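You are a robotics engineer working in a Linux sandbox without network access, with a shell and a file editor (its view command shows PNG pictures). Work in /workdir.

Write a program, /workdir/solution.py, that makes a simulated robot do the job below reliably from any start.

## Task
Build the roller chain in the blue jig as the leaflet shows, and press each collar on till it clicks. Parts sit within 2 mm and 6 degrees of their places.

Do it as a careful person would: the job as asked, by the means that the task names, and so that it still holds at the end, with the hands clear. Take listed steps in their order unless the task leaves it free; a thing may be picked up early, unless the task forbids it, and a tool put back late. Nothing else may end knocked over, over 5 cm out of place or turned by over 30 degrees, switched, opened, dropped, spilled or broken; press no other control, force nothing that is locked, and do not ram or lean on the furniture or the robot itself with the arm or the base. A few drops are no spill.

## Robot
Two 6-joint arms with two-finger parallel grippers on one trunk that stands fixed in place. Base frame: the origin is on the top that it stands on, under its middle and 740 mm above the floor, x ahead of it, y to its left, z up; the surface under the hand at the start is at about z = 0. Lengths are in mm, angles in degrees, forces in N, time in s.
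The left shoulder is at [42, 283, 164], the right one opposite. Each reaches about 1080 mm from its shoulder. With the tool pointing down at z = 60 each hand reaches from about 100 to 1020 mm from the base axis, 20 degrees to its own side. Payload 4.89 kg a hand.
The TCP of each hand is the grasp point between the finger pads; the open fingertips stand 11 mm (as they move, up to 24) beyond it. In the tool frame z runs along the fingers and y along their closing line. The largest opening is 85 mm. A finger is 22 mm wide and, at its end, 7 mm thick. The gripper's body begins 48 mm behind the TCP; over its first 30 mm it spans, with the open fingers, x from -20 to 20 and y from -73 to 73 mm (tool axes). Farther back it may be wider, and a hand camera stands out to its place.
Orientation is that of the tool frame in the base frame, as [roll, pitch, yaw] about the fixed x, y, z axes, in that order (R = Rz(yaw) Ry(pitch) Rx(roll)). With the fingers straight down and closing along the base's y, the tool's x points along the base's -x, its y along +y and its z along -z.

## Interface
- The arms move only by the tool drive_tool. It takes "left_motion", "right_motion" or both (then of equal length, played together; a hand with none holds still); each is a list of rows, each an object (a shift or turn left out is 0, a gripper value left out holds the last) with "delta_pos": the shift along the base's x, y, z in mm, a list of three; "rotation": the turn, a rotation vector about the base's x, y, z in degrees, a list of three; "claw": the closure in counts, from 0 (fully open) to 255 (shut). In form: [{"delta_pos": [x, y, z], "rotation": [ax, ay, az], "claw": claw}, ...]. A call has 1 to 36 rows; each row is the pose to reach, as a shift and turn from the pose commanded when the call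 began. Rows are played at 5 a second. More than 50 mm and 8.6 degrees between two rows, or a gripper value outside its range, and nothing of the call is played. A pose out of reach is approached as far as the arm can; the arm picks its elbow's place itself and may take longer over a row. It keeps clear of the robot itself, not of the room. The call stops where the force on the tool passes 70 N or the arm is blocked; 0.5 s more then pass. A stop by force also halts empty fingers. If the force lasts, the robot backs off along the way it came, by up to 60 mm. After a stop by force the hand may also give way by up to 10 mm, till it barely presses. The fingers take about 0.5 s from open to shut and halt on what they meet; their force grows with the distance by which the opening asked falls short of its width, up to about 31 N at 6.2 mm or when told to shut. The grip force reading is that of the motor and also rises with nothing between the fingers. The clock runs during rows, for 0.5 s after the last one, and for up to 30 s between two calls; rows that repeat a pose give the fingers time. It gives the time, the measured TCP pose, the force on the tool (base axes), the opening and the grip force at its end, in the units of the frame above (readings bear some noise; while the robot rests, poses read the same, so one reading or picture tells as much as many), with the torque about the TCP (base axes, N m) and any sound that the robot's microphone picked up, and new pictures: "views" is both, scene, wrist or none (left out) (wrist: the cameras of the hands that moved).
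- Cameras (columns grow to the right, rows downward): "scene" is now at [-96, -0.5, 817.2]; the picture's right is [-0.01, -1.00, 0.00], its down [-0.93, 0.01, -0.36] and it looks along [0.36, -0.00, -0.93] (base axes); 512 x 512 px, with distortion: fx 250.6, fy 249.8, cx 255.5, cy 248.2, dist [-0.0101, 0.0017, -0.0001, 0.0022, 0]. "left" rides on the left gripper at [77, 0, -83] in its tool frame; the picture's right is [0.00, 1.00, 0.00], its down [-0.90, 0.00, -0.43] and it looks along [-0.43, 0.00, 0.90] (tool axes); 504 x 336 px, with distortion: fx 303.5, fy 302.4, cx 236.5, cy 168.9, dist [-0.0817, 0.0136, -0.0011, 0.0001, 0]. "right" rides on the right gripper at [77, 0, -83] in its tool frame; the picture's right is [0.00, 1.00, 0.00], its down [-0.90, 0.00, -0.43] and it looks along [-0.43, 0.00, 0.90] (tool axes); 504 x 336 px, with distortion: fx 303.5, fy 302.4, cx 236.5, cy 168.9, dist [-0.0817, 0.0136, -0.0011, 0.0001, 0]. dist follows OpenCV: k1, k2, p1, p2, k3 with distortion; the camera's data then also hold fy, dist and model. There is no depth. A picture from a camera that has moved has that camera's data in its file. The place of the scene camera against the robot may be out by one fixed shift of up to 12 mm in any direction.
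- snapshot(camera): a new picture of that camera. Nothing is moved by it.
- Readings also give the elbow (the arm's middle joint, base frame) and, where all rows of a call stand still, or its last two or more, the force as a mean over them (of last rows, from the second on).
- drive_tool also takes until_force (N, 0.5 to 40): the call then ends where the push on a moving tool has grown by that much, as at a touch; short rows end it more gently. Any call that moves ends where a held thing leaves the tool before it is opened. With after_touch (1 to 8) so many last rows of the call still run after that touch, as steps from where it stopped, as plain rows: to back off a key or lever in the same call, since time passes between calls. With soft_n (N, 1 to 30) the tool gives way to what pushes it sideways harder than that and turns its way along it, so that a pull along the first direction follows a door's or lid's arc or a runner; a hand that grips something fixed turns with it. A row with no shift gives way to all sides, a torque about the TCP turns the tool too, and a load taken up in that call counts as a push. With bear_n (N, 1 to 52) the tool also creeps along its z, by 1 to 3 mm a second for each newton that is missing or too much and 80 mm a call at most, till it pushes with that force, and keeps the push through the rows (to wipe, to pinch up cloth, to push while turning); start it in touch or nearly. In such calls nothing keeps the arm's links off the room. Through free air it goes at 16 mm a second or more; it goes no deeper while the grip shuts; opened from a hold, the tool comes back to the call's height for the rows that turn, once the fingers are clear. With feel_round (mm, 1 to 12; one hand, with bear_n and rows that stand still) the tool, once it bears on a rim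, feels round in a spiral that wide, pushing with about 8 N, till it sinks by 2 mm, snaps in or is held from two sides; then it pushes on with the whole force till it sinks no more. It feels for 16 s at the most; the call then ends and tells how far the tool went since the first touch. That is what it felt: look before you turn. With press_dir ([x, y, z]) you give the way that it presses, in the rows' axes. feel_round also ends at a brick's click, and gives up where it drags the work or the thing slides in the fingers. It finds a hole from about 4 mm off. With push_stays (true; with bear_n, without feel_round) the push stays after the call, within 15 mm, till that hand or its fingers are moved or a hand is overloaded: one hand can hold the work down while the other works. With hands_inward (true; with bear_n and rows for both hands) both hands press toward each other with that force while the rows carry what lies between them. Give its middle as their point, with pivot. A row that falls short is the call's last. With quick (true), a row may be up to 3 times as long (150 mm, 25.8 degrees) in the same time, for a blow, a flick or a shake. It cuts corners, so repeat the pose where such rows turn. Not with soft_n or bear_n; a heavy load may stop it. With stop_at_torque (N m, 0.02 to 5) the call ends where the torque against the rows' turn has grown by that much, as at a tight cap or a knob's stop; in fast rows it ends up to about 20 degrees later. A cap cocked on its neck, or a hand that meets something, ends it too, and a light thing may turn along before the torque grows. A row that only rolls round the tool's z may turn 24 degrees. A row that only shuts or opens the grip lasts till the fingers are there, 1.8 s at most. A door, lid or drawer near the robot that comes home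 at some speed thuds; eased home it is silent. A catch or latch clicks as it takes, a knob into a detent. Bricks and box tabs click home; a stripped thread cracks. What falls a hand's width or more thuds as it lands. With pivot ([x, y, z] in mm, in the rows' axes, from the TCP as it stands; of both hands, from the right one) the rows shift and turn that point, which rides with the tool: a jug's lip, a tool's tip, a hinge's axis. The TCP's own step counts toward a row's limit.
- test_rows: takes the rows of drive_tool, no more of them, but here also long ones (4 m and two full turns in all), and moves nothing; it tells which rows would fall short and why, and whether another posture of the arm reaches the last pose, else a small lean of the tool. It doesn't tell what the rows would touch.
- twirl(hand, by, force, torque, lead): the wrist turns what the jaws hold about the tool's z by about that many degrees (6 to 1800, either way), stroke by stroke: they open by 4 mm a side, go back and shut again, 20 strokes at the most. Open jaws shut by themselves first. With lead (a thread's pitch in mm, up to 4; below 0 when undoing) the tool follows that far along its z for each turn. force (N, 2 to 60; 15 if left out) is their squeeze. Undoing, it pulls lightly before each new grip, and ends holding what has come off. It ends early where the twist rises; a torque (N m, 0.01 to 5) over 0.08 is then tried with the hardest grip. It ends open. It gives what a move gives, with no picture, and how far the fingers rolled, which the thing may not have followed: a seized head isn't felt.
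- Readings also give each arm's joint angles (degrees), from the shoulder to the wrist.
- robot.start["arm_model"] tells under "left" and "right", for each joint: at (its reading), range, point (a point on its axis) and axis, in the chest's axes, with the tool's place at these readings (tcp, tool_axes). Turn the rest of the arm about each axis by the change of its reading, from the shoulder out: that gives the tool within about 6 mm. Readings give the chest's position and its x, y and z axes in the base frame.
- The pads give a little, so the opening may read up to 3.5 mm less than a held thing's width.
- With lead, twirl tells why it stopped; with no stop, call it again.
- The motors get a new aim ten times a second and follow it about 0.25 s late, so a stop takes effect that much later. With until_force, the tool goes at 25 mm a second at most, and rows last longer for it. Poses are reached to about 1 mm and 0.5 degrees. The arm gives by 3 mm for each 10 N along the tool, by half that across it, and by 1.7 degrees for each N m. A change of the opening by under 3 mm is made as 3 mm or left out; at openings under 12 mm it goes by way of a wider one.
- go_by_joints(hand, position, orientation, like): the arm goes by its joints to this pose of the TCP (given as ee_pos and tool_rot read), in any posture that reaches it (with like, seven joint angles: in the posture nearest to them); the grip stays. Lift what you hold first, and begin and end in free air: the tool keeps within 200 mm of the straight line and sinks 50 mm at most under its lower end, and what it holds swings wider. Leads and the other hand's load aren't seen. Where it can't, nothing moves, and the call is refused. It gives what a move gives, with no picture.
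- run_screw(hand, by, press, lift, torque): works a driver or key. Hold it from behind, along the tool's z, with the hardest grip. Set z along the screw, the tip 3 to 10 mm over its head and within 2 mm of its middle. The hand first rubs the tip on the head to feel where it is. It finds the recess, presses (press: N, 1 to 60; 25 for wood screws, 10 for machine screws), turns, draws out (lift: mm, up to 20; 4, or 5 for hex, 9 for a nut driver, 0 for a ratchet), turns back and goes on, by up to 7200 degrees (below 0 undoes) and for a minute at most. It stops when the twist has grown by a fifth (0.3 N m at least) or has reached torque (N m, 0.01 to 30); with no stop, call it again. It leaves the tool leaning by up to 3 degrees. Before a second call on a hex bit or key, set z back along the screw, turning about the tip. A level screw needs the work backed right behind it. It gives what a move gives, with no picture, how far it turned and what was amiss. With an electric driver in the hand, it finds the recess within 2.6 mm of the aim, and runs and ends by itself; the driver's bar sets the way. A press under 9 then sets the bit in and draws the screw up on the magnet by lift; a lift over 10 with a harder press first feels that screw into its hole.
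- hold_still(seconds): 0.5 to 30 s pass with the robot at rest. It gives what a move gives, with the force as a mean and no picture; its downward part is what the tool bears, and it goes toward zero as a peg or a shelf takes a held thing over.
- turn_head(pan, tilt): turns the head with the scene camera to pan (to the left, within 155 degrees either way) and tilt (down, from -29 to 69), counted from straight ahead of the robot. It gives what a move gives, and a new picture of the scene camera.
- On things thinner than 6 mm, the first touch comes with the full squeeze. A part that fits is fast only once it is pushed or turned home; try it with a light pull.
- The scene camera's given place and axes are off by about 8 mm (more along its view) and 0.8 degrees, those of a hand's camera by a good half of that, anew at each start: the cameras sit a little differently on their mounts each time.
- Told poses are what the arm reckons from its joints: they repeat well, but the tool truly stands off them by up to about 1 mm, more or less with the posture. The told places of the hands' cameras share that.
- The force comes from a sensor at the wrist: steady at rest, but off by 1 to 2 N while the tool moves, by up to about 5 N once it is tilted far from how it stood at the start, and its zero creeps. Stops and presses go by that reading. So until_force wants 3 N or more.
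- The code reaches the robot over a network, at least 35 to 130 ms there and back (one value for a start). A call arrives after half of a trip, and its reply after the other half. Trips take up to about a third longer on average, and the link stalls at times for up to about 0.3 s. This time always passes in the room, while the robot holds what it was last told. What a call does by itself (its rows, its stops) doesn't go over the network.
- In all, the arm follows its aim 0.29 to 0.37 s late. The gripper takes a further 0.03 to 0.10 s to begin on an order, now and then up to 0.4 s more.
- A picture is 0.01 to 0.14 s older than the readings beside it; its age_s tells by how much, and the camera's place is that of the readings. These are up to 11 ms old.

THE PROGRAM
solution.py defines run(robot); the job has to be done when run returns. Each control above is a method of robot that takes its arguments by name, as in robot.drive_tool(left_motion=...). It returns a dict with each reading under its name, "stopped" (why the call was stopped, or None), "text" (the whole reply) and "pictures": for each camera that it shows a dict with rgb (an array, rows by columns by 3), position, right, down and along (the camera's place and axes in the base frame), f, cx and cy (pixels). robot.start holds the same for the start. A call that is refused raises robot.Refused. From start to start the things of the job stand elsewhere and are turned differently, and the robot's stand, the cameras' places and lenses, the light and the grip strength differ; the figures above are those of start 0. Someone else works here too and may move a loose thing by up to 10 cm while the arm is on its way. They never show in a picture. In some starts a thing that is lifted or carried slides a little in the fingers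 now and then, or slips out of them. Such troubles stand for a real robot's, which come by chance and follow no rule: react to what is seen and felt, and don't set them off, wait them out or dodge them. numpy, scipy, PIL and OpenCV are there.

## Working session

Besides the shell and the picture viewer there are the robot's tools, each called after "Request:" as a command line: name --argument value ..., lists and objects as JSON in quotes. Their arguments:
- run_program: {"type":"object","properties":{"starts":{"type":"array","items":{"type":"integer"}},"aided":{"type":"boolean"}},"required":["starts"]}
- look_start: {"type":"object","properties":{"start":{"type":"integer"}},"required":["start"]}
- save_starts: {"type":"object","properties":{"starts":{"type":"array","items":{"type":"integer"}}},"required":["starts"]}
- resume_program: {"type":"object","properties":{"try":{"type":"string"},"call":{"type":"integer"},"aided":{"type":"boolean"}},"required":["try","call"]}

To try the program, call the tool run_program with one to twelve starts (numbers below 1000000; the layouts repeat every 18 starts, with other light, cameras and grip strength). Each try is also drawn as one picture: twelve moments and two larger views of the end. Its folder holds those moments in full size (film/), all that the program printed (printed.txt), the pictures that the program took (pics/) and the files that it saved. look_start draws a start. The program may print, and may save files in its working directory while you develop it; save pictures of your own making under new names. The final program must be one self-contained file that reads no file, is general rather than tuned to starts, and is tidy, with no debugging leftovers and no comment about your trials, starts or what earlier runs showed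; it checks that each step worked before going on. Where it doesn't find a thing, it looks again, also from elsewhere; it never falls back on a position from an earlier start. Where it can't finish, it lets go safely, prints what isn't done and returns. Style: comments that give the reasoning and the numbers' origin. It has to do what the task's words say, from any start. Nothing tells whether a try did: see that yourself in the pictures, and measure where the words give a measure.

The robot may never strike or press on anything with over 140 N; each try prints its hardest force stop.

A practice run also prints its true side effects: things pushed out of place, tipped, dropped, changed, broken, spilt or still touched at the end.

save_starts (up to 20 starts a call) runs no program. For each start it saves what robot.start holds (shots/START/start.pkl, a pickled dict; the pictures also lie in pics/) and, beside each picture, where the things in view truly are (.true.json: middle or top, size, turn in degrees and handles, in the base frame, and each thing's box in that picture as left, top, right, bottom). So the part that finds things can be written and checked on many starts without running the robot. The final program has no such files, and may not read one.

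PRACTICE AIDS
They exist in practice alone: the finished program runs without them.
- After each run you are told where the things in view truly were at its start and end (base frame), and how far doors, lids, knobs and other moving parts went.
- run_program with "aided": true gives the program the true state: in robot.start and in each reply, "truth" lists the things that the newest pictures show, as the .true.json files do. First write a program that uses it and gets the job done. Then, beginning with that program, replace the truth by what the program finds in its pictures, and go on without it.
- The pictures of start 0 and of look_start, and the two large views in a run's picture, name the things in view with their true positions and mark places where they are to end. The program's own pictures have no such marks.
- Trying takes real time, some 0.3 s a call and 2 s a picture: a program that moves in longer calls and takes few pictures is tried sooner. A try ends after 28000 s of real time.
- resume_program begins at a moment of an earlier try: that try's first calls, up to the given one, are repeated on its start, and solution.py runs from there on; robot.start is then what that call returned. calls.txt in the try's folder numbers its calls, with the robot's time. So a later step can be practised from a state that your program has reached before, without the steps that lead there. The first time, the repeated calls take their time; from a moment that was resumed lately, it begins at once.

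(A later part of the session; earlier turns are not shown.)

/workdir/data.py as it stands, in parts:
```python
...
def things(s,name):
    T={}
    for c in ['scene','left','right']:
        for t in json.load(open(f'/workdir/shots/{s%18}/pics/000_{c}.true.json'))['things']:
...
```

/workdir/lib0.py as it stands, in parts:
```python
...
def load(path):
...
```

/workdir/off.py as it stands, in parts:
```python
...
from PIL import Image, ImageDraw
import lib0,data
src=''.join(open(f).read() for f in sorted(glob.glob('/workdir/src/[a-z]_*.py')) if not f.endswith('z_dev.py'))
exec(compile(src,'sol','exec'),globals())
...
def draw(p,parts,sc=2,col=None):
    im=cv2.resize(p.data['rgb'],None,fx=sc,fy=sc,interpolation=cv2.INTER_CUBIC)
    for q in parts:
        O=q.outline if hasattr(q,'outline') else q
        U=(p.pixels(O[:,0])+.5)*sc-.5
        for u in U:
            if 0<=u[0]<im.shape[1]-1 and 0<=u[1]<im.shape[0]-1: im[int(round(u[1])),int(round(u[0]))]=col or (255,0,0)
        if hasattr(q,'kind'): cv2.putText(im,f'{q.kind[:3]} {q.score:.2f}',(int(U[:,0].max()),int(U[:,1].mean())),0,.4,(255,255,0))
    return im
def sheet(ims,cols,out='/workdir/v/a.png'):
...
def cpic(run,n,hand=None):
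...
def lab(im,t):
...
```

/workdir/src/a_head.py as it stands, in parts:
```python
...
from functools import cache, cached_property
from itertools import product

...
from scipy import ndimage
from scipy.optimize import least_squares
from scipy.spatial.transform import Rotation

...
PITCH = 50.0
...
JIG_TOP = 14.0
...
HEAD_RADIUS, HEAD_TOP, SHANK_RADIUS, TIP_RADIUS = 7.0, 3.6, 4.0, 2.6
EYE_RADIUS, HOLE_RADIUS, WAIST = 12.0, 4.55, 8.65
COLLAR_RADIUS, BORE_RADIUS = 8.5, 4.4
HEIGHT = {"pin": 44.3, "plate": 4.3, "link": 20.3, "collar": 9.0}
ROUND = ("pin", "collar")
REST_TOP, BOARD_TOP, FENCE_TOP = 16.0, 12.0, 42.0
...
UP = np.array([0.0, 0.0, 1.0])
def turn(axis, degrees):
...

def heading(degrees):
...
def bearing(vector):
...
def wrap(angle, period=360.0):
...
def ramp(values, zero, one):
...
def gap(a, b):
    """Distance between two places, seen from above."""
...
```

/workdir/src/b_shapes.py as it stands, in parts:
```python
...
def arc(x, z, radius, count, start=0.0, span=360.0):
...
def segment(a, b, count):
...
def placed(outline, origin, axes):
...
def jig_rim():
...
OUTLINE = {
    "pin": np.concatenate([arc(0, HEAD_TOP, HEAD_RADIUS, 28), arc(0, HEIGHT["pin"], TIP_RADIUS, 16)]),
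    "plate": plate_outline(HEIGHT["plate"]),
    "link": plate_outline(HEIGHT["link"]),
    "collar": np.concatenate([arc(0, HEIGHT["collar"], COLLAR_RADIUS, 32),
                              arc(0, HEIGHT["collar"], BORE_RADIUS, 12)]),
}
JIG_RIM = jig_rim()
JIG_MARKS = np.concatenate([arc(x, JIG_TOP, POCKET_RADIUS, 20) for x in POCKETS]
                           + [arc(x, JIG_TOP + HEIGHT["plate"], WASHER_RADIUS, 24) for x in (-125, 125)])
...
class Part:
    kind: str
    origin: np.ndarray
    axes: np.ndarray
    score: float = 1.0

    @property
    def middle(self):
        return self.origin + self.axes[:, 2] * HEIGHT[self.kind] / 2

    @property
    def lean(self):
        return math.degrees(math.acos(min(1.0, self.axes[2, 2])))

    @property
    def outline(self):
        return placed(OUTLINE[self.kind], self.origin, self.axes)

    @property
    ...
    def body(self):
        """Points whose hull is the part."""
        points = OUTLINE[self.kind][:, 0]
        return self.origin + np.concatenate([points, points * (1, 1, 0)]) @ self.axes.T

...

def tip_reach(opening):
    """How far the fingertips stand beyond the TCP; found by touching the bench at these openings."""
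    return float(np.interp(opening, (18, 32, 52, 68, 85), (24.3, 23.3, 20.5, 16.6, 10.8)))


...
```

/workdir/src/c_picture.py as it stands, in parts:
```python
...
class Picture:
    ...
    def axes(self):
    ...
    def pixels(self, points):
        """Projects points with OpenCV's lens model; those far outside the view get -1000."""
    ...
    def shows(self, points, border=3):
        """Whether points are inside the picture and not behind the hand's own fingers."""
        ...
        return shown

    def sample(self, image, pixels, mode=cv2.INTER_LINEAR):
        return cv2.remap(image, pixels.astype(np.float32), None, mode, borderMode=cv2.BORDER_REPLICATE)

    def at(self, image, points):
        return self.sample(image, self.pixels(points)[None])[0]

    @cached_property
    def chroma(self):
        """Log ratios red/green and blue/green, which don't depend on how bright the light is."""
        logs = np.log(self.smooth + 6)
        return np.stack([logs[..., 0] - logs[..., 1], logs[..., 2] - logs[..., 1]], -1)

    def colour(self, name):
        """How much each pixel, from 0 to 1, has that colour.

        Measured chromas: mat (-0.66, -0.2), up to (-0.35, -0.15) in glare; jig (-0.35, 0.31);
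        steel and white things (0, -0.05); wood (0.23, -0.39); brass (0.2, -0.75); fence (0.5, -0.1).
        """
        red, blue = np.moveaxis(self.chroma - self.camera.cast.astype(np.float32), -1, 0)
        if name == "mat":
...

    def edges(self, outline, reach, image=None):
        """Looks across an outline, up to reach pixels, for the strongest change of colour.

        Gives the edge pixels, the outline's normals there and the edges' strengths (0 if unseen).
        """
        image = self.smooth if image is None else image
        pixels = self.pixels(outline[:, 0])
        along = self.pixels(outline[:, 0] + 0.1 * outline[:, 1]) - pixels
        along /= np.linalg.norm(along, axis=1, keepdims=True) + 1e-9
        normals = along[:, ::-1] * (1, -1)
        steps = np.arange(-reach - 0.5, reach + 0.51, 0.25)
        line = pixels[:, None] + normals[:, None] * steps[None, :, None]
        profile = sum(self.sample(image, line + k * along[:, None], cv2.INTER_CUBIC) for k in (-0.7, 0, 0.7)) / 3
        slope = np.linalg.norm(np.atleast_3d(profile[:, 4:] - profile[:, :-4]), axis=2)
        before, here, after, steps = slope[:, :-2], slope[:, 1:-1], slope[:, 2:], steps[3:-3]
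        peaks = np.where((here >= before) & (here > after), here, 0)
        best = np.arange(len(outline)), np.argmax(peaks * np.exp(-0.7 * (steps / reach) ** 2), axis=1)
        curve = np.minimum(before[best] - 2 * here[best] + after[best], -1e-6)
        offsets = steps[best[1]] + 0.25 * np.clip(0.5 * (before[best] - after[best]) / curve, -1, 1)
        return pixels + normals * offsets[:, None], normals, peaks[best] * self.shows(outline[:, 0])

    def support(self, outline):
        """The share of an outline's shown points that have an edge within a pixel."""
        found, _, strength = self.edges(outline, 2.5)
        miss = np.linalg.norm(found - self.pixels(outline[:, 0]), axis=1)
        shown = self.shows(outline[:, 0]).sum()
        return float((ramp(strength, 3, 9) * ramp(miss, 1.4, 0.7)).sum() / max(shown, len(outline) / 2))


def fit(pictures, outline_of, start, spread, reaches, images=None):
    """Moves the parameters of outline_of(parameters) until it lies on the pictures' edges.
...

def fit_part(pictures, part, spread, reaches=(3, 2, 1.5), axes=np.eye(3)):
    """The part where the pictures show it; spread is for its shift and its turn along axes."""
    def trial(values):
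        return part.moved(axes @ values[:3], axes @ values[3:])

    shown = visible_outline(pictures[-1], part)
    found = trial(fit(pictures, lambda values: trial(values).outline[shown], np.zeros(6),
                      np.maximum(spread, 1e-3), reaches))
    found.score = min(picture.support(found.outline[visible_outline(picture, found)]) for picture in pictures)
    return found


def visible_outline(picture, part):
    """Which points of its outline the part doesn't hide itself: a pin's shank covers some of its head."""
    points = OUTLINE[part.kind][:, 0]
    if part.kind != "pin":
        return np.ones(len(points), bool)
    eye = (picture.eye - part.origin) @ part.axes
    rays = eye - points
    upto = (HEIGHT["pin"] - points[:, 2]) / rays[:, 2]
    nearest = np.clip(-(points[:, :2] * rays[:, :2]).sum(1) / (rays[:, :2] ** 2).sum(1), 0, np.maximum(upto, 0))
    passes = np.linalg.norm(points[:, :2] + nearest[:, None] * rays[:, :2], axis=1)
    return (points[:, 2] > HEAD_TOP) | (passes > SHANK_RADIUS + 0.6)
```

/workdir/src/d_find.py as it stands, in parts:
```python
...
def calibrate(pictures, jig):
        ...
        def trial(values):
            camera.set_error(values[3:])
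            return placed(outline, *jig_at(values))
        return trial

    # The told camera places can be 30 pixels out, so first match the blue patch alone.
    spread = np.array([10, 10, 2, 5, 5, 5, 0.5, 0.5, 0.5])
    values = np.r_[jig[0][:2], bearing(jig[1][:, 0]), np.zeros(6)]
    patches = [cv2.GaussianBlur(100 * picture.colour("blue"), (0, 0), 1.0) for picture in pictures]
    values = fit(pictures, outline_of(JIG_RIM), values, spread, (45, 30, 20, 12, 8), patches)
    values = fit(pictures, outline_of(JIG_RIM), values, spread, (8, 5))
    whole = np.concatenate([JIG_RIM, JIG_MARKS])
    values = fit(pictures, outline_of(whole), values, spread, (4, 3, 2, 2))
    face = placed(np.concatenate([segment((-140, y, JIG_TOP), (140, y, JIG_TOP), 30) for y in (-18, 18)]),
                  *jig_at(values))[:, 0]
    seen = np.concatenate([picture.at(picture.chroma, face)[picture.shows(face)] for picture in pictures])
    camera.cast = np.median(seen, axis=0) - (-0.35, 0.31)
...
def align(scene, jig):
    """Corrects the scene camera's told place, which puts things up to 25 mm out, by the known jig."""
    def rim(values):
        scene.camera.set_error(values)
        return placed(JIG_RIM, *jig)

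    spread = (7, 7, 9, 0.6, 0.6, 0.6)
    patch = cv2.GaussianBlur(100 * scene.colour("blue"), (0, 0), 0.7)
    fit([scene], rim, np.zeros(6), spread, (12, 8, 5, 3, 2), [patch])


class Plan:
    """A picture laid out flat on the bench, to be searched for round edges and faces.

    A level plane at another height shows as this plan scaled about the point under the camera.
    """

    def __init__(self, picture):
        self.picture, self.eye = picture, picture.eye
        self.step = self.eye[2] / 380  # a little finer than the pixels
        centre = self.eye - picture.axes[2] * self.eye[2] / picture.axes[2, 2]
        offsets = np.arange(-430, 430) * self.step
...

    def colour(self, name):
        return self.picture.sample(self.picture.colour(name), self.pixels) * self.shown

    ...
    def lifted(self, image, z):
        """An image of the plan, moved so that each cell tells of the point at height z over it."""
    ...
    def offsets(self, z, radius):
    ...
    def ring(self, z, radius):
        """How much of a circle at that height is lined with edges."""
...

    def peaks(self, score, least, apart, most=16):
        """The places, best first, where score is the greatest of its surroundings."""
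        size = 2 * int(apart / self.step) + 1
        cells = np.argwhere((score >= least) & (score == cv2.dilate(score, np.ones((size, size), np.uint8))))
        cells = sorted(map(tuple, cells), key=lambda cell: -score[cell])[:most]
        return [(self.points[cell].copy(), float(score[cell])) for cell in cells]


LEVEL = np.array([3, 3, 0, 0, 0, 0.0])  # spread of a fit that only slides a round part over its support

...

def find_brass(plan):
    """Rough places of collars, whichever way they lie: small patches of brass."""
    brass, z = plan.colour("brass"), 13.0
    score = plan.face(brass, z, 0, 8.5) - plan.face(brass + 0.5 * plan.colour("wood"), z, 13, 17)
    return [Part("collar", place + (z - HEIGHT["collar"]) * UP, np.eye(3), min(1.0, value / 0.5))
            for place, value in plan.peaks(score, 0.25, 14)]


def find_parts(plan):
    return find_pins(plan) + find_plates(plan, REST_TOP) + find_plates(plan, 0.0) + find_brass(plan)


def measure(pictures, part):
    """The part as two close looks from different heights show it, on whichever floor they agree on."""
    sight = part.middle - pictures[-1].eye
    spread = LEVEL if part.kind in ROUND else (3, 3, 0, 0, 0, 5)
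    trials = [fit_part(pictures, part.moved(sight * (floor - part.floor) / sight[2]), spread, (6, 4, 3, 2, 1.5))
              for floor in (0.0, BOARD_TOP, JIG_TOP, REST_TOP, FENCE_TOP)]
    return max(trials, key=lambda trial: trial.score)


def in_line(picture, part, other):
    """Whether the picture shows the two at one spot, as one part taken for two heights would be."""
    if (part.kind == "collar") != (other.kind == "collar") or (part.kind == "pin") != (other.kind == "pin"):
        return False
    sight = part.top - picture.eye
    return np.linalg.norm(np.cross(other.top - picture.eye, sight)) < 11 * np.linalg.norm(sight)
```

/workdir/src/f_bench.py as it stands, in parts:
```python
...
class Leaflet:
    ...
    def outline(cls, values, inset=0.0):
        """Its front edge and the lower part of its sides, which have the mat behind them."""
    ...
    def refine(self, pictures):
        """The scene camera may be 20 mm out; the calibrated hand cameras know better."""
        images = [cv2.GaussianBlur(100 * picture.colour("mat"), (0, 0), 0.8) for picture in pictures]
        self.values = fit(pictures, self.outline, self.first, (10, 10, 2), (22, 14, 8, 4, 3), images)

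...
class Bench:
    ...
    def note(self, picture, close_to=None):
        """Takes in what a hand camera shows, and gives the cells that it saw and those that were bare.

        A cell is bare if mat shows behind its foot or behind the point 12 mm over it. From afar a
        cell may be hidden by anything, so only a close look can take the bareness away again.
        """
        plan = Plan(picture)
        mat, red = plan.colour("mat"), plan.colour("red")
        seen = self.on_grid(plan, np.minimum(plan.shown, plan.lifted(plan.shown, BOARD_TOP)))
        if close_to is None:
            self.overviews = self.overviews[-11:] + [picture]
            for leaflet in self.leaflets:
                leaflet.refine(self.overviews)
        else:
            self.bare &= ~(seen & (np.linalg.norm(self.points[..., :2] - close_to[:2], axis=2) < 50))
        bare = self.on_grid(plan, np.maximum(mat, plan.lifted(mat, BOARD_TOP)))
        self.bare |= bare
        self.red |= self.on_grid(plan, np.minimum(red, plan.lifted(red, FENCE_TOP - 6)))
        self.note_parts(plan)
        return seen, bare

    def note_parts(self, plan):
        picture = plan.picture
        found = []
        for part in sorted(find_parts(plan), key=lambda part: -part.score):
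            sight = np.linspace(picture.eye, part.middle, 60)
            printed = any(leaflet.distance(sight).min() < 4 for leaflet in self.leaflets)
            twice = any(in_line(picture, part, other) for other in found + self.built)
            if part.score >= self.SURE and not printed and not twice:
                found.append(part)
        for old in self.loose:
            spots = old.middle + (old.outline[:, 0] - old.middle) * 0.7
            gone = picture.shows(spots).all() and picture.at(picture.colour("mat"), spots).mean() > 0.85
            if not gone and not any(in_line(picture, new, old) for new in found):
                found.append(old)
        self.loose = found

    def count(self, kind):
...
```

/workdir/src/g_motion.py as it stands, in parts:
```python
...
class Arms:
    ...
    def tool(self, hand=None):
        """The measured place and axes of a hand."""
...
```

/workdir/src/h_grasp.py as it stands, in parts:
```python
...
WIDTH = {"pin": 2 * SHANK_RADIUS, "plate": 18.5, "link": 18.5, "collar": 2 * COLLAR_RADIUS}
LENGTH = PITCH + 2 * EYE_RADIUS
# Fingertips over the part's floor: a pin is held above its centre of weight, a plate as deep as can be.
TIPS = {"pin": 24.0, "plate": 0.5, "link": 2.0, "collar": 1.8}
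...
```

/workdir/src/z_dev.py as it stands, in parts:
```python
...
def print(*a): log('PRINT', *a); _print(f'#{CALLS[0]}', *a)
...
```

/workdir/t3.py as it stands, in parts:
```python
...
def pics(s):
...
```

```bash
cd /workdir && cat >> off.py <<'EOF'
NAMES={'chain pin':'pin','outer plate':'plate','roller link':'link','collar':'collar'}
def crop(p,c,half=45,sc=2,parts=()):
    u=p.pixels(np.array(c,float)); im=draw(p,parts,sc); x,y=(u*sc).astype(int); h=half*sc
    im=np.pad(im,((h,h),(h,h),(0,0))); return np.ascontiguousarray(im[y:y+2*h,x:x+2*h])
def odd(runs,kind=None):
    for run in runs:
        for f in sorted(glob.glob(f'/workdir/runs/{run}/c[0-9]*.pkl')):
            n=int(f[-7:-4])
            if n<20: continue
            p,L=cpic(run,n)
            if p.tool is None: continue
            for t in L.get('truth',[]):
                if t['name'] in NAMES and 20<t['tilt']<160 and t['centre'][2]<50 and kind in(None,NAMES[t['name']]) and p.shows(np.array([t['centre']],float),15)[0]: yield run,n,p,t
EOF
cat > t.py <<'EOF'
from off import *
ims=[]
A=list(odd(['010_start7','010_start11']))
print(len(A)); print(A[0][3])
A=[a for a in A if gap(a[2].tool[0],a[3]['centre'])<150]
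print(len(A))
for run,n,p,t in A[::max(1,len(A)//24)][:24]:
    ims.append(lab(crop(p,t['centre'],50),f"{n} {NAMES[t['name']]} z{p.tool[0][2]:.0f}"))
sheet(ims,6)
EOF
python3 t.py
```

```text
49
{'name': 'chain pin', 'centre': [122.0, 116.0, 6.0], 'size': [14.0, 14.0, 44.0], 'yaw': -98.0, 'tilt': 95, 'foot_top_z': [-6.0, 17.0]}
22
```

View /workdir/v/a.png

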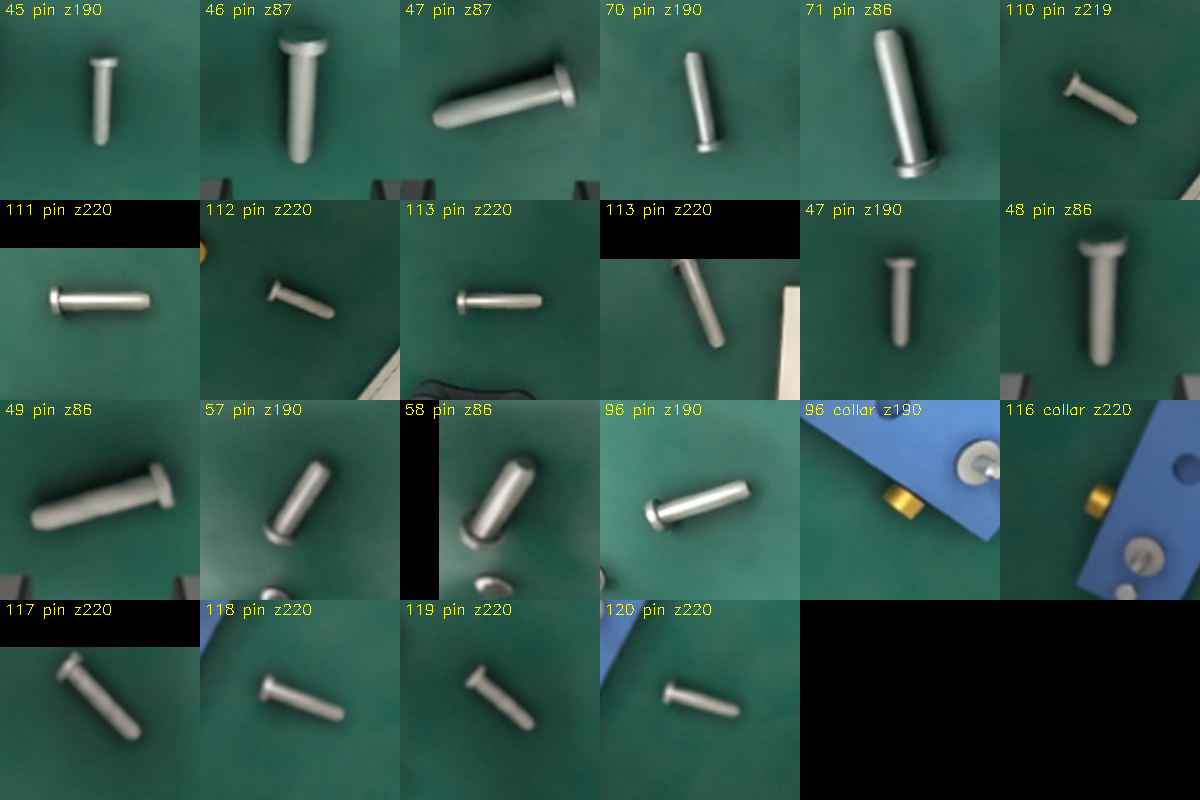

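```bash
cd /workdir && cat t3.py | head -20; cat > t.py <<'EOF'
from t3 import *
R={'plate':[],'link':[]}
for s in S:
    for p in pics(s)[::2]:
        for kind,name in (('plate','outer plate'),('link','roller link')):
            for t in data.things(s,name):
                part=Part(kind,np.array([*t['centre'][:2],16. if kind=='plate' else 0]),turn(UP,t['yaw']))
                if not p.shows(part.outline[:,0]).all() or gap(p.eye,part.origin)>260: continue
                part=fit_part([p],part,(3,3,0,0,0,5))
                if part.score<.75: continue
                face=placed(segment((-16,0,HEIGHT[kind]),(16,0,HEIGHT[kind]),9),part.origin,part.axes)[:,0]
                m=p.colour('mat')>.9
                v=np.median(p.at(p.smooth,face),0); ch=np.median(p.at(p.chroma,face),0)-p.camera.cast
                R[kind].append((v[1]/np.median(p.smooth[m][:,1]),ch[0],ch[1],ch[1]-ch[0],v[1]))
for k in R:
    a=np.array(R[k]); print(k,len(a)); print(np.percentile(a,[0,1,5,50,95,99,100],axis=0).T)
EOF
python3 t.py
```

```text
from off import *
S=pickle.load(open('survey.pkl','rb'))
def pics(s):
    out=[]
    for d,c,t in S[s][0]:
        cam=Camera(); cam.__dict__.update(c); out.append(Picture(d,cam,t))
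    return out
if __name__=='__main__':
  s=int(sys.argv[1]); ims=[]
  for p in pics(s):
    if p.tool[0][2]<200: continue
    t=time.time(); pl=Plan(p); t1=time.time()-t
    parts=find_pins(pl)+find_plates(pl,REST_TOP)+find_plates(pl,0)+find_brass(pl)
    print(p.tool[0].round(),round(t1,2),round(time.time()-t,2),[(q.kind,q.origin[:2].round().tolist(),round(q.score,2)) for q in parts])
    ims.append(draw(p,parts,1.3))
  sheet(ims,3)
  print(data.PIN.get(s%18),data.COL.get(s%18))
plate 35
[[  1.58   1.6    1.66   1.81   2.75   2.89   2.96]
 [ -0.06  -0.04   0.     0.01   0.03   0.03   0.03]
 [ -0.12  -0.12  -0.12  -0.09  -0.01   0.03   0.04]
 [ -0.13  -0.13  -0.13  -0.1   -0.03   0.07   0.09]
 [135.93 137.36 140.47 169.28 244.56 252.64 254.9 ]]
link 62
[[  0.83   0.84   0.87   1.1    1.69   1.82   1.91]
 [ -0.04  -0.04  -0.04  -0.03  -0.02  -0.01  -0.01]
 [ -0.01  -0.01  -0.01   0.01   0.04   0.05   0.05]
 [  0.     0.01   0.01   0.04   0.07   0.08   0.08]
 [ 69.19  69.3   70.47  98.71 151.63 162.88 168.25]]
```

```bash
cd /workdir && cp -r src src_bak1 && python3 - <<'EOF'
def sub(f,old,new):
    s=open(f).read(); assert s.count(old)==1,(f,old,s.count(old)); open(f,'w').write(s.replace(old,new))
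def cut(f,a,b,new):
    s=open(f).read(); i=s.index(a); j=s.index(b,i) if b else len(s); open(f,'w').write(s[:i]+new+s[j:])

# ---- shapes
f='src/b_shapes.py'
sub(f,'''JIG_RIM = jig_rim()
''','''# Rims, as x, z and radius, whose hulls make up the whole part.
PIECES = {kind: [np.concatenate([arc(*rim, 24)[:, 0] for rim in piece]) for piece in pieces] for kind, pieces in {
    "pin": [[(0, 0, HEAD_RADIUS), (0, HEAD_TOP, HEAD_RADIUS)],
            [(0, HEAD_TOP, SHANK_RADIUS), (0, 41, SHANK_RADIUS), (0, HEIGHT["pin"], TIP_RADIUS)]],
    "plate": [product((-PITCH / 2, PITCH / 2), (0, HEIGHT["plate"]), [EYE_RADIUS])],
    "link": [product((-PITCH / 2, PITCH / 2), (0, HEIGHT["link"]), [EYE_RADIUS])],
    "collar": [[(0, 0, COLLAR_RADIUS), (0, HEIGHT["collar"], COLLAR_RADIUS)]]}.items()}
JIG_RIM = jig_rim()
''')
cut(f,'''    @property
    def outline(self):''','''    @property
    def top(self):''','''    @property
    def lying(self):
        return self.lean > 50

''')
cut(f,'''        points = OUTLINE[self.kind][:, 0]
''','''
    @property
    def floor''','''        return self.origin + np.concatenate(PIECES[self.kind]) @ self.axes.T
''')
sub(f,'''def tip_reach(opening):''','''def resting(kind, place, yaw=0.0, lying=False):
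    """A part at rest with its middle over a place on its floor. A lying pin slopes from head to tip."""
    slope = math.degrees(math.atan((HEAD_RADIUS - SHANK_RADIUS) / (41 - HEAD_TOP))) if kind == "pin" else 0
    part = Part(kind, np.zeros(3), turn(UP, yaw) @ turn((1, 0, 0), 90 + slope if lying else 0))
    return part.moved(place - np.r_[part.middle[:2], part.floor])


def tip_reach(opening):''')

# ---- picture
f='src/c_picture.py'
cut(f,'def fit_part(',None,'''def fit_part(pictures, part, spread, reaches=(3, 2, 1.5), axes=np.eye(3)):
    """The part where the pictures show it; spread is for its shift and its turn along axes."""
    def trial(values):
        return part.moved(axes @ values[:3], axes @ values[3:])

    def outline_of(values):
        moved = trial(values)
        return placed(outline, moved.origin, moved.axes)

    outline = seen_outline(pictures[-1], part)
    found = trial(fit(pictures, outline_of, np.zeros(6), np.maximum(spread, 1e-3), reaches))
    found.score = min(picture.support(placed(seen_outline(picture, found), found.origin, found.axes)) for picture in pictures)
    return found


def seen_outline(picture, part):
    """The edges to look for, in the part's frame: its top face or, if it lies on its side, its silhouette."""
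    def shadow(points):
        rays = points - eye
        return (rays @ null_space(eye[None]) * (eye @ eye) / (rays @ eye)[:, None]).astype(np.float32)

    eye = (picture.eye - part.origin) @ part.axes
    if part.kind != "pin" and not part.lying:
        return OUTLINE[part.kind]
    hulls = [piece[cv2.convexHull(shadow(piece), returnPoints=False)[:, 0]] for piece in PIECES[part.kind]]
    if part.lying:
        outline = np.concatenate([segment(a, b, math.ceil(np.linalg.norm(b - a) / 2))
                                  for hull in hulls for a, b in zip(hull, np.roll(hull, 1, axis=0))])
    else:
        outline = OUTLINE["pin"]
    # A pin's pieces hide some of each other's edges.
    depths = np.array([[cv2.pointPolygonTest(flat, point, True) for point in shadow(outline[:, 0]).tolist()]
                       for flat in map(shadow, hulls)])
    return outline[depths.max(0) < 0.3 if part.lying else (outline[:, 0, 2] > HEAD_TOP) | (depths[1] < -0.6)]


''')
sub('src/a_head.py','from scipy.optimize import least_squares\n','from scipy.linalg import null_space\nfrom scipy.sparse.csgraph import dijkstra\n')
sub('src/a_head.py','from itertools import product','from itertools import pairwise, product')

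# ---- find
f='src/d_find.py'
sub(f,'''    def peaks(self''','''    def bar(self, image, z, length, width, yaw):
        """By how much an image is greater within a level bar than beside it and beyond its ends."""
        x, y, _ = self.offsets(z, length / 2 + 9)
        along, across = (abs(x * way[0] + y * way[1]) for way in (heading(yaw), heading(yaw + 90)))
        along, across = along - length / 2, across - width / 2
        zones = ((along < -3) & (across < -1.5), (along < -7) & (abs(across - 4.5) < 1.5), (abs(along - 6) < 2) & (across < 0))
        kernel = sum(sign * zone / zone.sum() for sign, zone in zip((1, -1, -1), zones))
        return self.lifted(cv2.filter2D(image, -1, kernel), z)

    def peaks(self''')
cut(f,'LEVEL = np.array','def find_brass','''# Spreads of fits: a part slides over its floor, turns on it too, or may lean on something.
SLIDING, TURNING, LEANING = (3, 3, 0, 0, 0, 0), (3, 3, 0, 0, 0, 5), (3, 3, 6, 10, 10, 5)


def find_pins(plan, floor, ground):
    """Standing pins: a steel rim on ground of that colour and a small steel disc straight over it."""
    grey, rim, top = plan.colour("grey"), floor + HEAD_TOP, floor + HEIGHT["pin"]
    head = plan.ring(rim, HEAD_RADIUS).clip(0) * plan.face(grey, rim, 4.5, 6.5)
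    tip = plan.ring(top, TIP_RADIUS).clip(0) * plan.face(grey, top, 0, 1.8)
    on_ground = ramp(plan.face(plan.colour(ground), floor, 9.5, 13), 0.1, 0.3)
    pins = []
    for place, score in plan.peaks(np.sqrt(abs(head * (tip + 0.1))) * on_ground, 0.22, 12):
        pin = fit_part([plan.picture], resting("pin", place + floor * UP), SLIDING, (2, 1.5))
        pins.append(replace(pin, score=pin.score * min(1.0, score / 0.45)))
    return pins


def find_lying(plan, kind, length, width, z):
    """Pins or links on their sides: grey bars. A pin's head may be at either end."""
    grey, yaws = plan.colour("grey"), np.arange(0, 180, 15)
    scores = np.array([plan.bar(grey, z, length, width, yaw) for yaw in yaws])
    parts = []
    for place, _ in plan.peaks(scores.max(0), 0.5, 25, 5):
        row, column = np.round((place - plan.points[0, 0])[:2] / plan.step).astype(int)
        yaw = yaws[scores[:, row, column].argmax()]
        parts += [fit_part([plan.picture], resting(kind, place, yaw + turned, True), TURNING, (5, 3, 2, 1.5))
                  for turned in ((90, -90) if kind == "pin" else (0,))]
    return parts


def find_plates(plan, top):
    """Outer plates and roller links: two steel eyes a pitch apart, with steel between them."""
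    picture, grey = plan.picture, plan.colour("grey")
    eye = (plan.ring(top, HOLE_RADIUS) + plan.ring(top, EYE_RADIUS)).clip(0) * plan.face(grey, top, 6, 10.5) ** 2
    eyes = [place + top * UP for place, _ in plan.peaks(eye, 0.4, 10, 30)]
    parts = []
    for a, b in combinations(eyes, 2):
        face = np.linspace(a, b, 13)[2:-2]
        if abs(gap(a, b) - PITCH) > 4.5 or picture.at(picture.colour("grey"), face).mean() < 0.7:
            continue
        # Plates are 1.6 to 3 times as bright as the mat and yellowish, links 0.8 to 1.9 times and bluish.
        red, blue = np.median(picture.at(picture.chroma, face), axis=0) - picture.camera.cast
        brightness = np.median(picture.at(picture.smooth, face)[:, 1]) / picture.mat_brightness
        beside = np.concatenate([face + 19 * heading(bearing(b - a) + side) for side in (90, -90)])
        on_rest = picture.at(picture.colour("wood"), beside).mean() > 0.25
        kind = "plate" if brightness + 5 * (red - blue) + 0.5 * on_rest > 1.95 else "link"
        if top < HEIGHT[kind]:
            continue
        part = fit_part([picture], resting(kind, (a + b) / 2 - HEIGHT[kind] * UP, bearing(b - a)), TURNING)
        if part.score < 0.75:
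            part = fit_part([picture], part, LEANING, (4, 3, 2, 1.5))
        parts.append(part)
    return parts


''')
cut(f,'def find_parts(plan):',None,'''def find_parts(plan):
    return [*find_pins(plan, 0.0, "mat"), *find_pins(plan, JIG_TOP, "blue"), *find_brass(plan),
            *find_plates(plan, HEIGHT["plate"]), *find_plates(plan, HEIGHT["link"]),
            *find_plates(plan, HEIGHT["link"] + JIG_TOP),
            *find_lying(plan, "pin", HEIGHT["pin"], 2 * SHANK_RADIUS, 6.0),
            *find_lying(plan, "link", LENGTH, HEIGHT["link"], 14.0)]


def measure(pictures, part):
    """The part as two close looks from different heights show it, on whichever floor they agree on."""
    def trials(yaw, lying, spread, floors=(0.0, BOARD_TOP, JIG_TOP, REST_TOP, FENCE_TOP)):
        for floor in floors:
            trial = resting(kind, np.r_[part.middle[:2], floor], yaw, lying)
            trial = trial.moved((sight * (trial.middle[2] - part.middle[2]) / sight[2]) * (1, 1, 0))
            yield fit_part(pictures, trial, spread, (6, 4, 3, 2, 1.5))

    kind, sight, yaw = part.kind, part.middle - pictures[-1].eye, bearing(part.axes[:, 0])
    best = max(trials(yaw, part.lying, SLIDING if kind in ROUND and not part.lying else TURNING), key=lambda trial: trial.score)
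    others = []
    if best.score < 0.8 and kind == "collar":
        others = [trial for yaw in range(0, 180, 20) for trial in trials(yaw, True, (3, 3, 0, 0, 0, 10), (0.0, JIG_TOP))]
    elif best.score < 0.8 and kind != "pin":
        others = [fit_part(pictures, start, LEANING, (8, 6, 4, 3, 2, 1.5)) for start in (part, best)]
    return max([best, *others], key=lambda trial: trial.score)


def in_line(picture, part, other):
    """Whether the picture shows the two at one spot, as one part taken for two heights would be."""
    if part.kind != other.kind and (part.kind in ROUND or other.kind in ROUND):
        return False
    a, b = ((each.middle if part.lying or other.lying else each.top) - picture.eye for each in (part, other))
    return np.linalg.norm(np.cross(a, b)) < 11 * np.linalg.norm(a)


''')
sub('src/a_head.py','import pairwise, product','import combinations, pairwise, product')
sub('src/a_head.py','COLLAR_RADIUS, BORE','LENGTH = PITCH + 2 * EYE_RADIUS\nCOLLAR_RADIUS, BORE')
sub('src/h_grasp.py','LENGTH = PITCH + 2 * EYE_RADIUS\n','')
sub('src/c_picture.py','''    def colour(self, name):
        """How much''','''    @cached_property
    def mat_brightness(self):
        return float(np.average(self.smooth[..., 1], weights=self.colour("mat") + 1e-6))

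    def colour(self, name):
        """How much''')
sub('src/f_bench.py','''            spots = old.middle + (old.outline[:, 0] - old.middle) * 0.7
            gone = picture.shows(spots).all() and picture.at(picture.colour("mat"), spots).mean() > 0.85
''','''            spots = old.middle + (old.body - old.middle) * 0.7
            gone = picture.shows(spots).all() and picture.at(picture.colour("mat"), spots).mean() > 0.85
            gone |= close_to is not None and gap(old.middle, close_to) < 25
''')
sub('src/f_bench.py','self.note_parts(plan)','self.note_parts(plan, close_to)')
sub('src/f_bench.py','def note_parts(self, plan):','def note_parts(self, plan, close_to):')
s=open('off.py').read()
s=s.replace("O=q.outline if hasattr(q,'outline') else q","O=placed(seen_outline(p,q),q.origin,q.axes) if hasattr(q,'kind') else q")
s=s.replace("import lib0,data","import lib0,data\nfrom scipy.optimize import least_squares")
open('off.py','w').write(s)
EOF
cat > t.py <<'EOF'
from off import *
ims=[]
A=list(odd(['010_start7','010_start11'],'pin'))
for run,n,p,t in A:
    t0=time.time(); pl=Plan(p); F=find_lying(pl,'pin',44.3,8,6); dt=time.time()-t0
    near=[q for q in F if gap(q.middle,t['centre'])<15]
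    q=max(near,key=lambda q:q.score) if near else None
    print(run[4:],n,f"d{gap(p.eye,t['centre']):.0f} z{p.eye[2]:.0f}", [round(q.score,2) for q in near], q and (np.round(q.middle-t['centre'],1), round(wrap(bearing(q.axes[:,0])-t['yaw']))), 'other',[round(x.score,2) for x in F if x not in near and x.score>.55],round(dt,2))
    if q and len(ims)<18: ims.append(lab(crop(p,t['centre'],50,2,[q]),n))
sheet(ims,6)
EOF
python3 t.py
```

```text
start7 45 d87 z276 [0.85, 0.58] (array([-0.5,  0.1, -0.5]), -174) other [0.61, 0.61, 0.65] 0.74
start7 46 d81 z172 [0.83, 0.51] (array([-0.2, -0. , -0.5]), -173) other [] 0.56
start7 47 d81 z172 [0.89, 0.64] (array([-0.4,  0.4, -0.5]), -172) other [0.59] 0.53
start7 48 d295 z234 [0.7, 0.61] (array([-4.7,  0.2, -0.5]), -172) other [0.75, 0.55] 0.46
start7 55 d395 z223 [0.63, 0.57] (array([-2.7, -0.2, -0.5]), -172) other [0.6] 0.44
start7 56 d404 z120 [] None other [] 0.37
start7 70 d96 z275 [0.67, 0.55] (array([-0.5, -0.4, -0.5]), -169) other [] 0.6
start7 71 d94 z171 [0.6, 0.58] (array([-1.4,  0.6, -0.5]), -174) other [] 0.56
start7 73 d270 z276 [] None other [] 0.52
start7 100 d270 z232 [0.94, 0.44] (array([ 0.7,  0.2, -0.5]), 22) other [] 0.42
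start7 109 d214 z312 [0.85, 0.41] (array([ 0.5, -0.4, -0.5]), 22) other [0.76, 0.77] 0.52
start7 110 d115 z312 [0.85, 0.68] (array([-0. , -0. , -0.5]), 22) other [0.77, 0.71] 0.51
start7 111 d71 z311 [0.6, 0.52] (array([-0.2, -1.3, -0.5]), -173) other [0.87, 0.57, 0.62] 0.52
start7 111 d287 z311 [0.87, 0.52] (array([ 0.6, -0.3, -0.5]), 21) other [0.6, 0.57, 0.62] 0.52
start7 112 d217 z312 [0.9, 0.68] (array([ 0.3, -0.4, -0.5]), 21) other [0.65, 0.57] 0.52
start7 113 d140 z312 [0.7, 0.59, 0.71, 0.6, 0.71, 0.6] (array([-0.8,  0.2, -0.5]), -176) other [0.63, 0.57] 0.53
start7 113 d11 z312 [0.63, 0.57] (array([ 1.2, -2.3, -0.5]), 180) other [0.7, 0.59, 0.71, 0.6, 0.71, 0.6] 0.52
start7 114 d206 z312 [0.46, 0.29] (array([-1.1,  1.4, -0.5]), -168) other [0.84, 0.69] 0.5
start7 114 d327 z312 [0.84, 0.69] (array([-0.1, -0.9, -0.5]), 21) other [] 0.5
start11 47 d84 z279 [0.62, 0.86] (array([-0.3, -0.1, -0.5]), -7) other [] 0.63
start11 48 d79 z175 [0.35, 0.73] (array([ 0.4, -0.2, -0.5]), -8) other [] 0.47
start11 49 d78 z175 [0.67, 0.84, 0.66, 0.83, 0.68, 0.83] (array([ 0.7,  0.2, -0.5]), -7) other [] 0.5
start11 50 d354 z238 [0.38, 0.47] (array([-1.9,  3.2, -0.5]), 1) other [0.71, 0.69] 0.46
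start11 57 d200 z228 [0.56, 0.37] (array([-1.6,  2.4, -0.5]), 165) other [] 0.4
start11 58 d196 z124 [0.62, 0.47] (array([ 8.1, -7.9, -0.5]), 174) other [] 0.37
start11 64 d253 z279 [] None other [] 0.59
start11 77 d231 z279 [0.7, 0.51] (array([-2.7, -1.2, -0.5]), -172) other [0.59, 0.77, 0.58, 0.58] 0.64
start11 77 d404 z279 [0.28, 0.25] (array([ 3.1, -9.1, -0.5]), 24) other [0.59, 0.77, 0.7, 0.58, 0.58] 0.64
start11 96 d136 z273 [0.69, 0.75] (array([-1.7,  1.1, -0.5]), -7) other [] 0.39
start11 108 d235 z228 [0.85, 0.47] (array([ 1. ,  0.4, -0.5]), -172) other [0.57, 0.64] 0.45
start11 117 d167 z308 [0.82, 0.51] (array([ 0.2,  0.4, -0.5]), -174) other [0.73, 0.97, 0.63, 0.7] 0.51
start11 117 d39 z308 [0.73, 0.97] (array([ 0. ,  0.3, -0.5]), -8) other [0.82, 0.63, 0.7] 0.51
start11 118 d75 z308 [0.72, 0.57] (array([ 0.1,  0.4, -0.5]), -172) other [0.62, 0.72, 0.93, 0.85, 0.55] 0.51
start11 118 d238 z308 [0.62, 0.72] (array([ 0.9,  0.9, -0.5]), 7) other [0.72, 0.57, 0.93, 0.85, 0.55] 0.5
start11 119 d238 z308 [0.63, 0.48] (array([-0.1,  0.7, -0.5]), -173) other [0.67, 0.82] 0.48
start11 119 d126 z308 [0.67, 0.82] (array([-0.3,  0.4, -0.5]), -8) other [0.63] 0.48
start11 120 d178 z309 [0.81, 0.55] (array([ 0.5,  0.2, -0.5]), -173) other [0.76, 0.96, 0.63, 0.88, 0.57] 0.53
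start11 120 d176 z309 [0.76, 0.96] (array([-0.1, -0.4, -0.5]), -7) other [0.81, 0.55, 0.63, 0.88, 0.57] 0.54
start11 120 d227 z309 [0.63, 0.88] (array([ 0.9,  0.5, -0.5]), 7) other [0.76, 0.96, 0.81, 0.55, 0.57] 0.53
```

View /workdir/v/a.png

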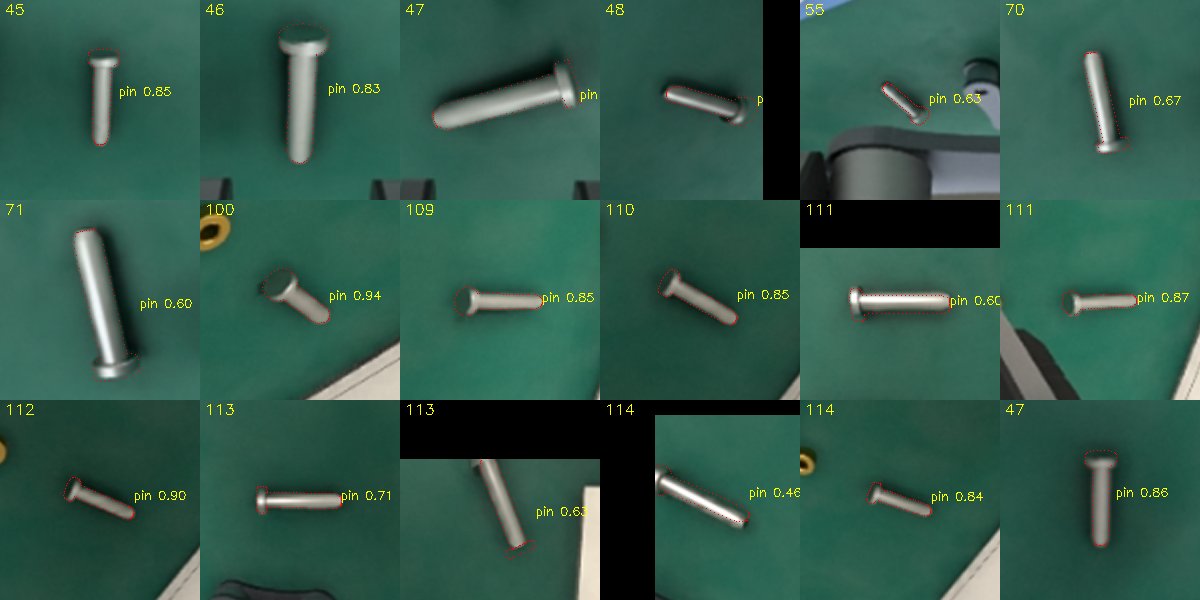

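```bash
cd /workdir && cat > ed.py <<'EOF'
def sub(f,old,new):
    f='/workdir/src/'+f; s=open(f).read(); assert s.count(old)==1,(f,old,s.count(old)); open(f,'w').write(s.replace(old,new))
def cut(f,a,b,new):
    f='/workdir/src/'+f; s=open(f).read(); assert s.count(a)==1,(f,a,s.count(a)); i=s.index(a); j=s.index(b,i) if b else len(s); open(f,'w').write(s[:i]+new+s[j:])
EOF
python3 - <<'EOF'
from ed import *
f='c_picture.py'
sub(f,'''    def support(self, outline):''','''    def support(self, outline, image=None):''')
sub(f,'self.edges(outline, 2.5)','self.edges(outline, 2.5, image)')
cut(f,'''    outline = seen_outline(pictures[-1], part)''','''    return found
''','''    # A curved side shows stripes of light that are stronger than its edges, but all of one hue.
    images = [picture.patches("brass" if part.kind == "collar" else "grey") if part.lying else None for picture in pictures]
    outline = seen_outline(pictures[-1], part)
    found = trial(fit(pictures, outline_of, np.zeros(6), np.maximum(spread, 1e-3), reaches, images))
    found.score = min(picture.support(placed(seen_outline(picture, found), found.origin, found.axes), image)
                      for picture, image in zip(pictures, images))
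''')
sub(f,'''    def edges(self''','''    def patches(self, name):
        """A colour as a picture whose edges can be fitted."""
        return cv2.GaussianBlur(100 * self.colour(name), (0, 0), 0.8)

    def edges(self''')
sub('d_find.py','cv2.GaussianBlur(100 * picture.colour("blue"), (0, 0), 1.0)','picture.patches("blue")')
cut('d_find.py','    spread = (7, 7, 9','\n\nclass Plan','    fit([scene], rim, np.zeros(6), (7, 7, 9, 0.6, 0.6, 0.6), (12, 8, 5, 3, 2), [scene.patches("blue")])\n')
sub('f_bench.py','cv2.GaussianBlur(100 * picture.colour("mat"), (0, 0), 0.8)','picture.patches("mat")')
sub('d_find.py','plan.peaks(scores.max(0), 0.5, 25, 5)','plan.peaks(cv2.GaussianBlur(scores.max(0), (0, 0), 1.0), 0.5, 25, 5)')
EOF
python3 t.py | cut -c1-140
```

```text
start7 45 d87 z276 [0.78, 0.59] (array([-0.2,  0.3, -0.5]), -173) other [] 0.7
start7 46 d81 z172 [0.77, 0.41] (array([-0. ,  0. , -0.5]), -173) other [] 0.51
start7 47 d81 z172 [0.89, 0.56] (array([ 0.3,  0.7, -0.5]), -173) other [0.57] 0.54
start7 48 d295 z234 [0.75, 0.58] (array([-3.4,  0.7, -0.5]), -172) other [0.75, 0.68, 0.68] 0.44
start7 55 d395 z223 [0.93, 0.65] (array([-2.4,  2.1, -0.5]), -174) other [] 0.44
start7 56 d404 z120 [] None other [] 0.39
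start7 70 d96 z275 [0.83, 0.56] (array([ 0. ,  0.7, -0.5]), -174) other [] 0.58
start7 71 d94 z171 [0.78, 0.62] (array([-0.7,  0.8, -0.5]), -173) other [] 0.6
start7 73 d270 z276 [] None other [] 0.54
start7 100 d270 z232 [0.76, 0.41] (array([ 0.9,  0.1, -0.5]), 22) other [] 0.43
start7 109 d214 z312 [0.78, 0.57] (array([ 0.5, -0.3, -0.5]), 22) other [] 0.5
start7 110 d115 z312 [0.82, 0.6] (array([ 0.3, -0. , -0.5]), 22) other [] 0.47
start7 111 d71 z311 [0.83, 0.62] (array([ 0.1,  0.1, -0.5]), -172) other [0.8, 0.6] 0.52
start7 111 d287 z311 [0.8, 0.6] (array([ 0.7, -0.6, -0.5]), 22) other [0.83, 0.62] 0.49
start7 112 d217 z312 [0.82, 0.62] (array([ 0.8, -0.4, -0.5]), 22) other [0.55, 0.56, 0.58] 0.51
start7 113 d140 z312 [0.91, 0.66] (array([-0.4,  0.1, -0.5]), -174) other [0.68, 0.97, 0.55] 0.5
start7 113 d11 z312 [0.68, 0.97] (array([-0.1,  0.5, -0.5]), 1) other [0.91, 0.66, 0.55] 0.49
start7 114 d206 z312 [0.91, 0.59] (array([-2. , -0.3, -0.5]), -173) other [0.83, 0.66] 0.53
start7 114 d327 z312 [0.83, 0.66] (array([ 0.3, -1.1, -0.5]), 21) other [0.91, 0.59] 0.51
start11 47 d84 z279 [0.42, 0.72] (array([ 0.5, -0.5, -0.5]), -7) other [] 0.6
start11 48 d79 z175 [0.55, 0.8] (array([ 0.7, -0.8, -0.5]), -7) other [] 0.48
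start11 49 d78 z175 [0.53, 0.86] (array([ 1. , -0.2, -0.5]), -7) other [] 0.46
start11 50 d354 z238 [0.45, 0.69] (array([-1.1,  3.1, -0.5]), -6) other [0.64, 0.68] 0.45
start11 57 d200 z228 [0.47, 0.55] (array([-0.7,  1.9, -0.5]), -10) other [] 0.42
start11 58 d196 z124 [0.25, 0.19] (array([ 9.3, -8.2, -0.5]), 173) other [] 0.38
start11 64 d253 z279 [] None other [] 0.54
start11 77 d231 z279 [0.67, 0.51] (array([-1.2, -0.7, -0.5]), -171) other [0.68, 0.83, 0.57] 0.65
start11 77 d404 z279 [0.2, 0.17] (array([  4.3, -10.8,  -0.5]), 29) other [0.68, 0.83, 0.67, 0.57] 0.63
start11 96 d136 z273 [0.46, 0.69] (array([-0.6,  0.7, -0.5]), -6) other [] 0.39
start11 108 d235 z228 [0.8, 0.39] (array([ 1.5,  0.4, -0.5]), -172) other [] 0.45
start11 117 d167 z308 [0.72, 0.57] (array([ 0.4,  0.1, -0.5]), -172) other [0.65] 0.48
start11 117 d39 z308 [0.47, 0.65] (array([ 0.9,  0.5, -0.5]), -7) other [0.72, 0.57] 0.49
start11 118 d75 z308 [0.83, 0.57] (array([ 0.8,  0.2, -0.5]), -172) other [0.64, 0.74, 0.66, 0.67] 0.53
start11 118 d238 z308 [0.64, 0.74] (array([ 1.1,  1.1, -0.5]), 7) other [0.83, 0.57, 0.66, 0.67] 0.53
start11 119 d238 z308 [0.76, 0.57] (array([ 0.1,  0.4, -0.5]), -174) other [0.81] 0.49
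start11 119 d126 z308 [0.47, 0.81] (array([ 0.9, -0.1, -0.5]), -8) other [0.76, 0.57] 0.49
start11 120 d178 z309 [0.79, 0.56] (array([ 0.7, -0.6, -0.5]), -172) other [0.56, 0.76, 0.58, 0.76] 0.55
start11 120 d176 z309 [0.56, 0.76] (array([-0.3, -1. , -0.5]), -7) other [0.79, 0.56, 0.58, 0.76] 0.55
start11 120 d227 z309 [0.58, 0.76] (array([ 0.8,  0.5, -0.5]), 7) other [0.56, 0.76, 0.79, 0.56] 0.52
```

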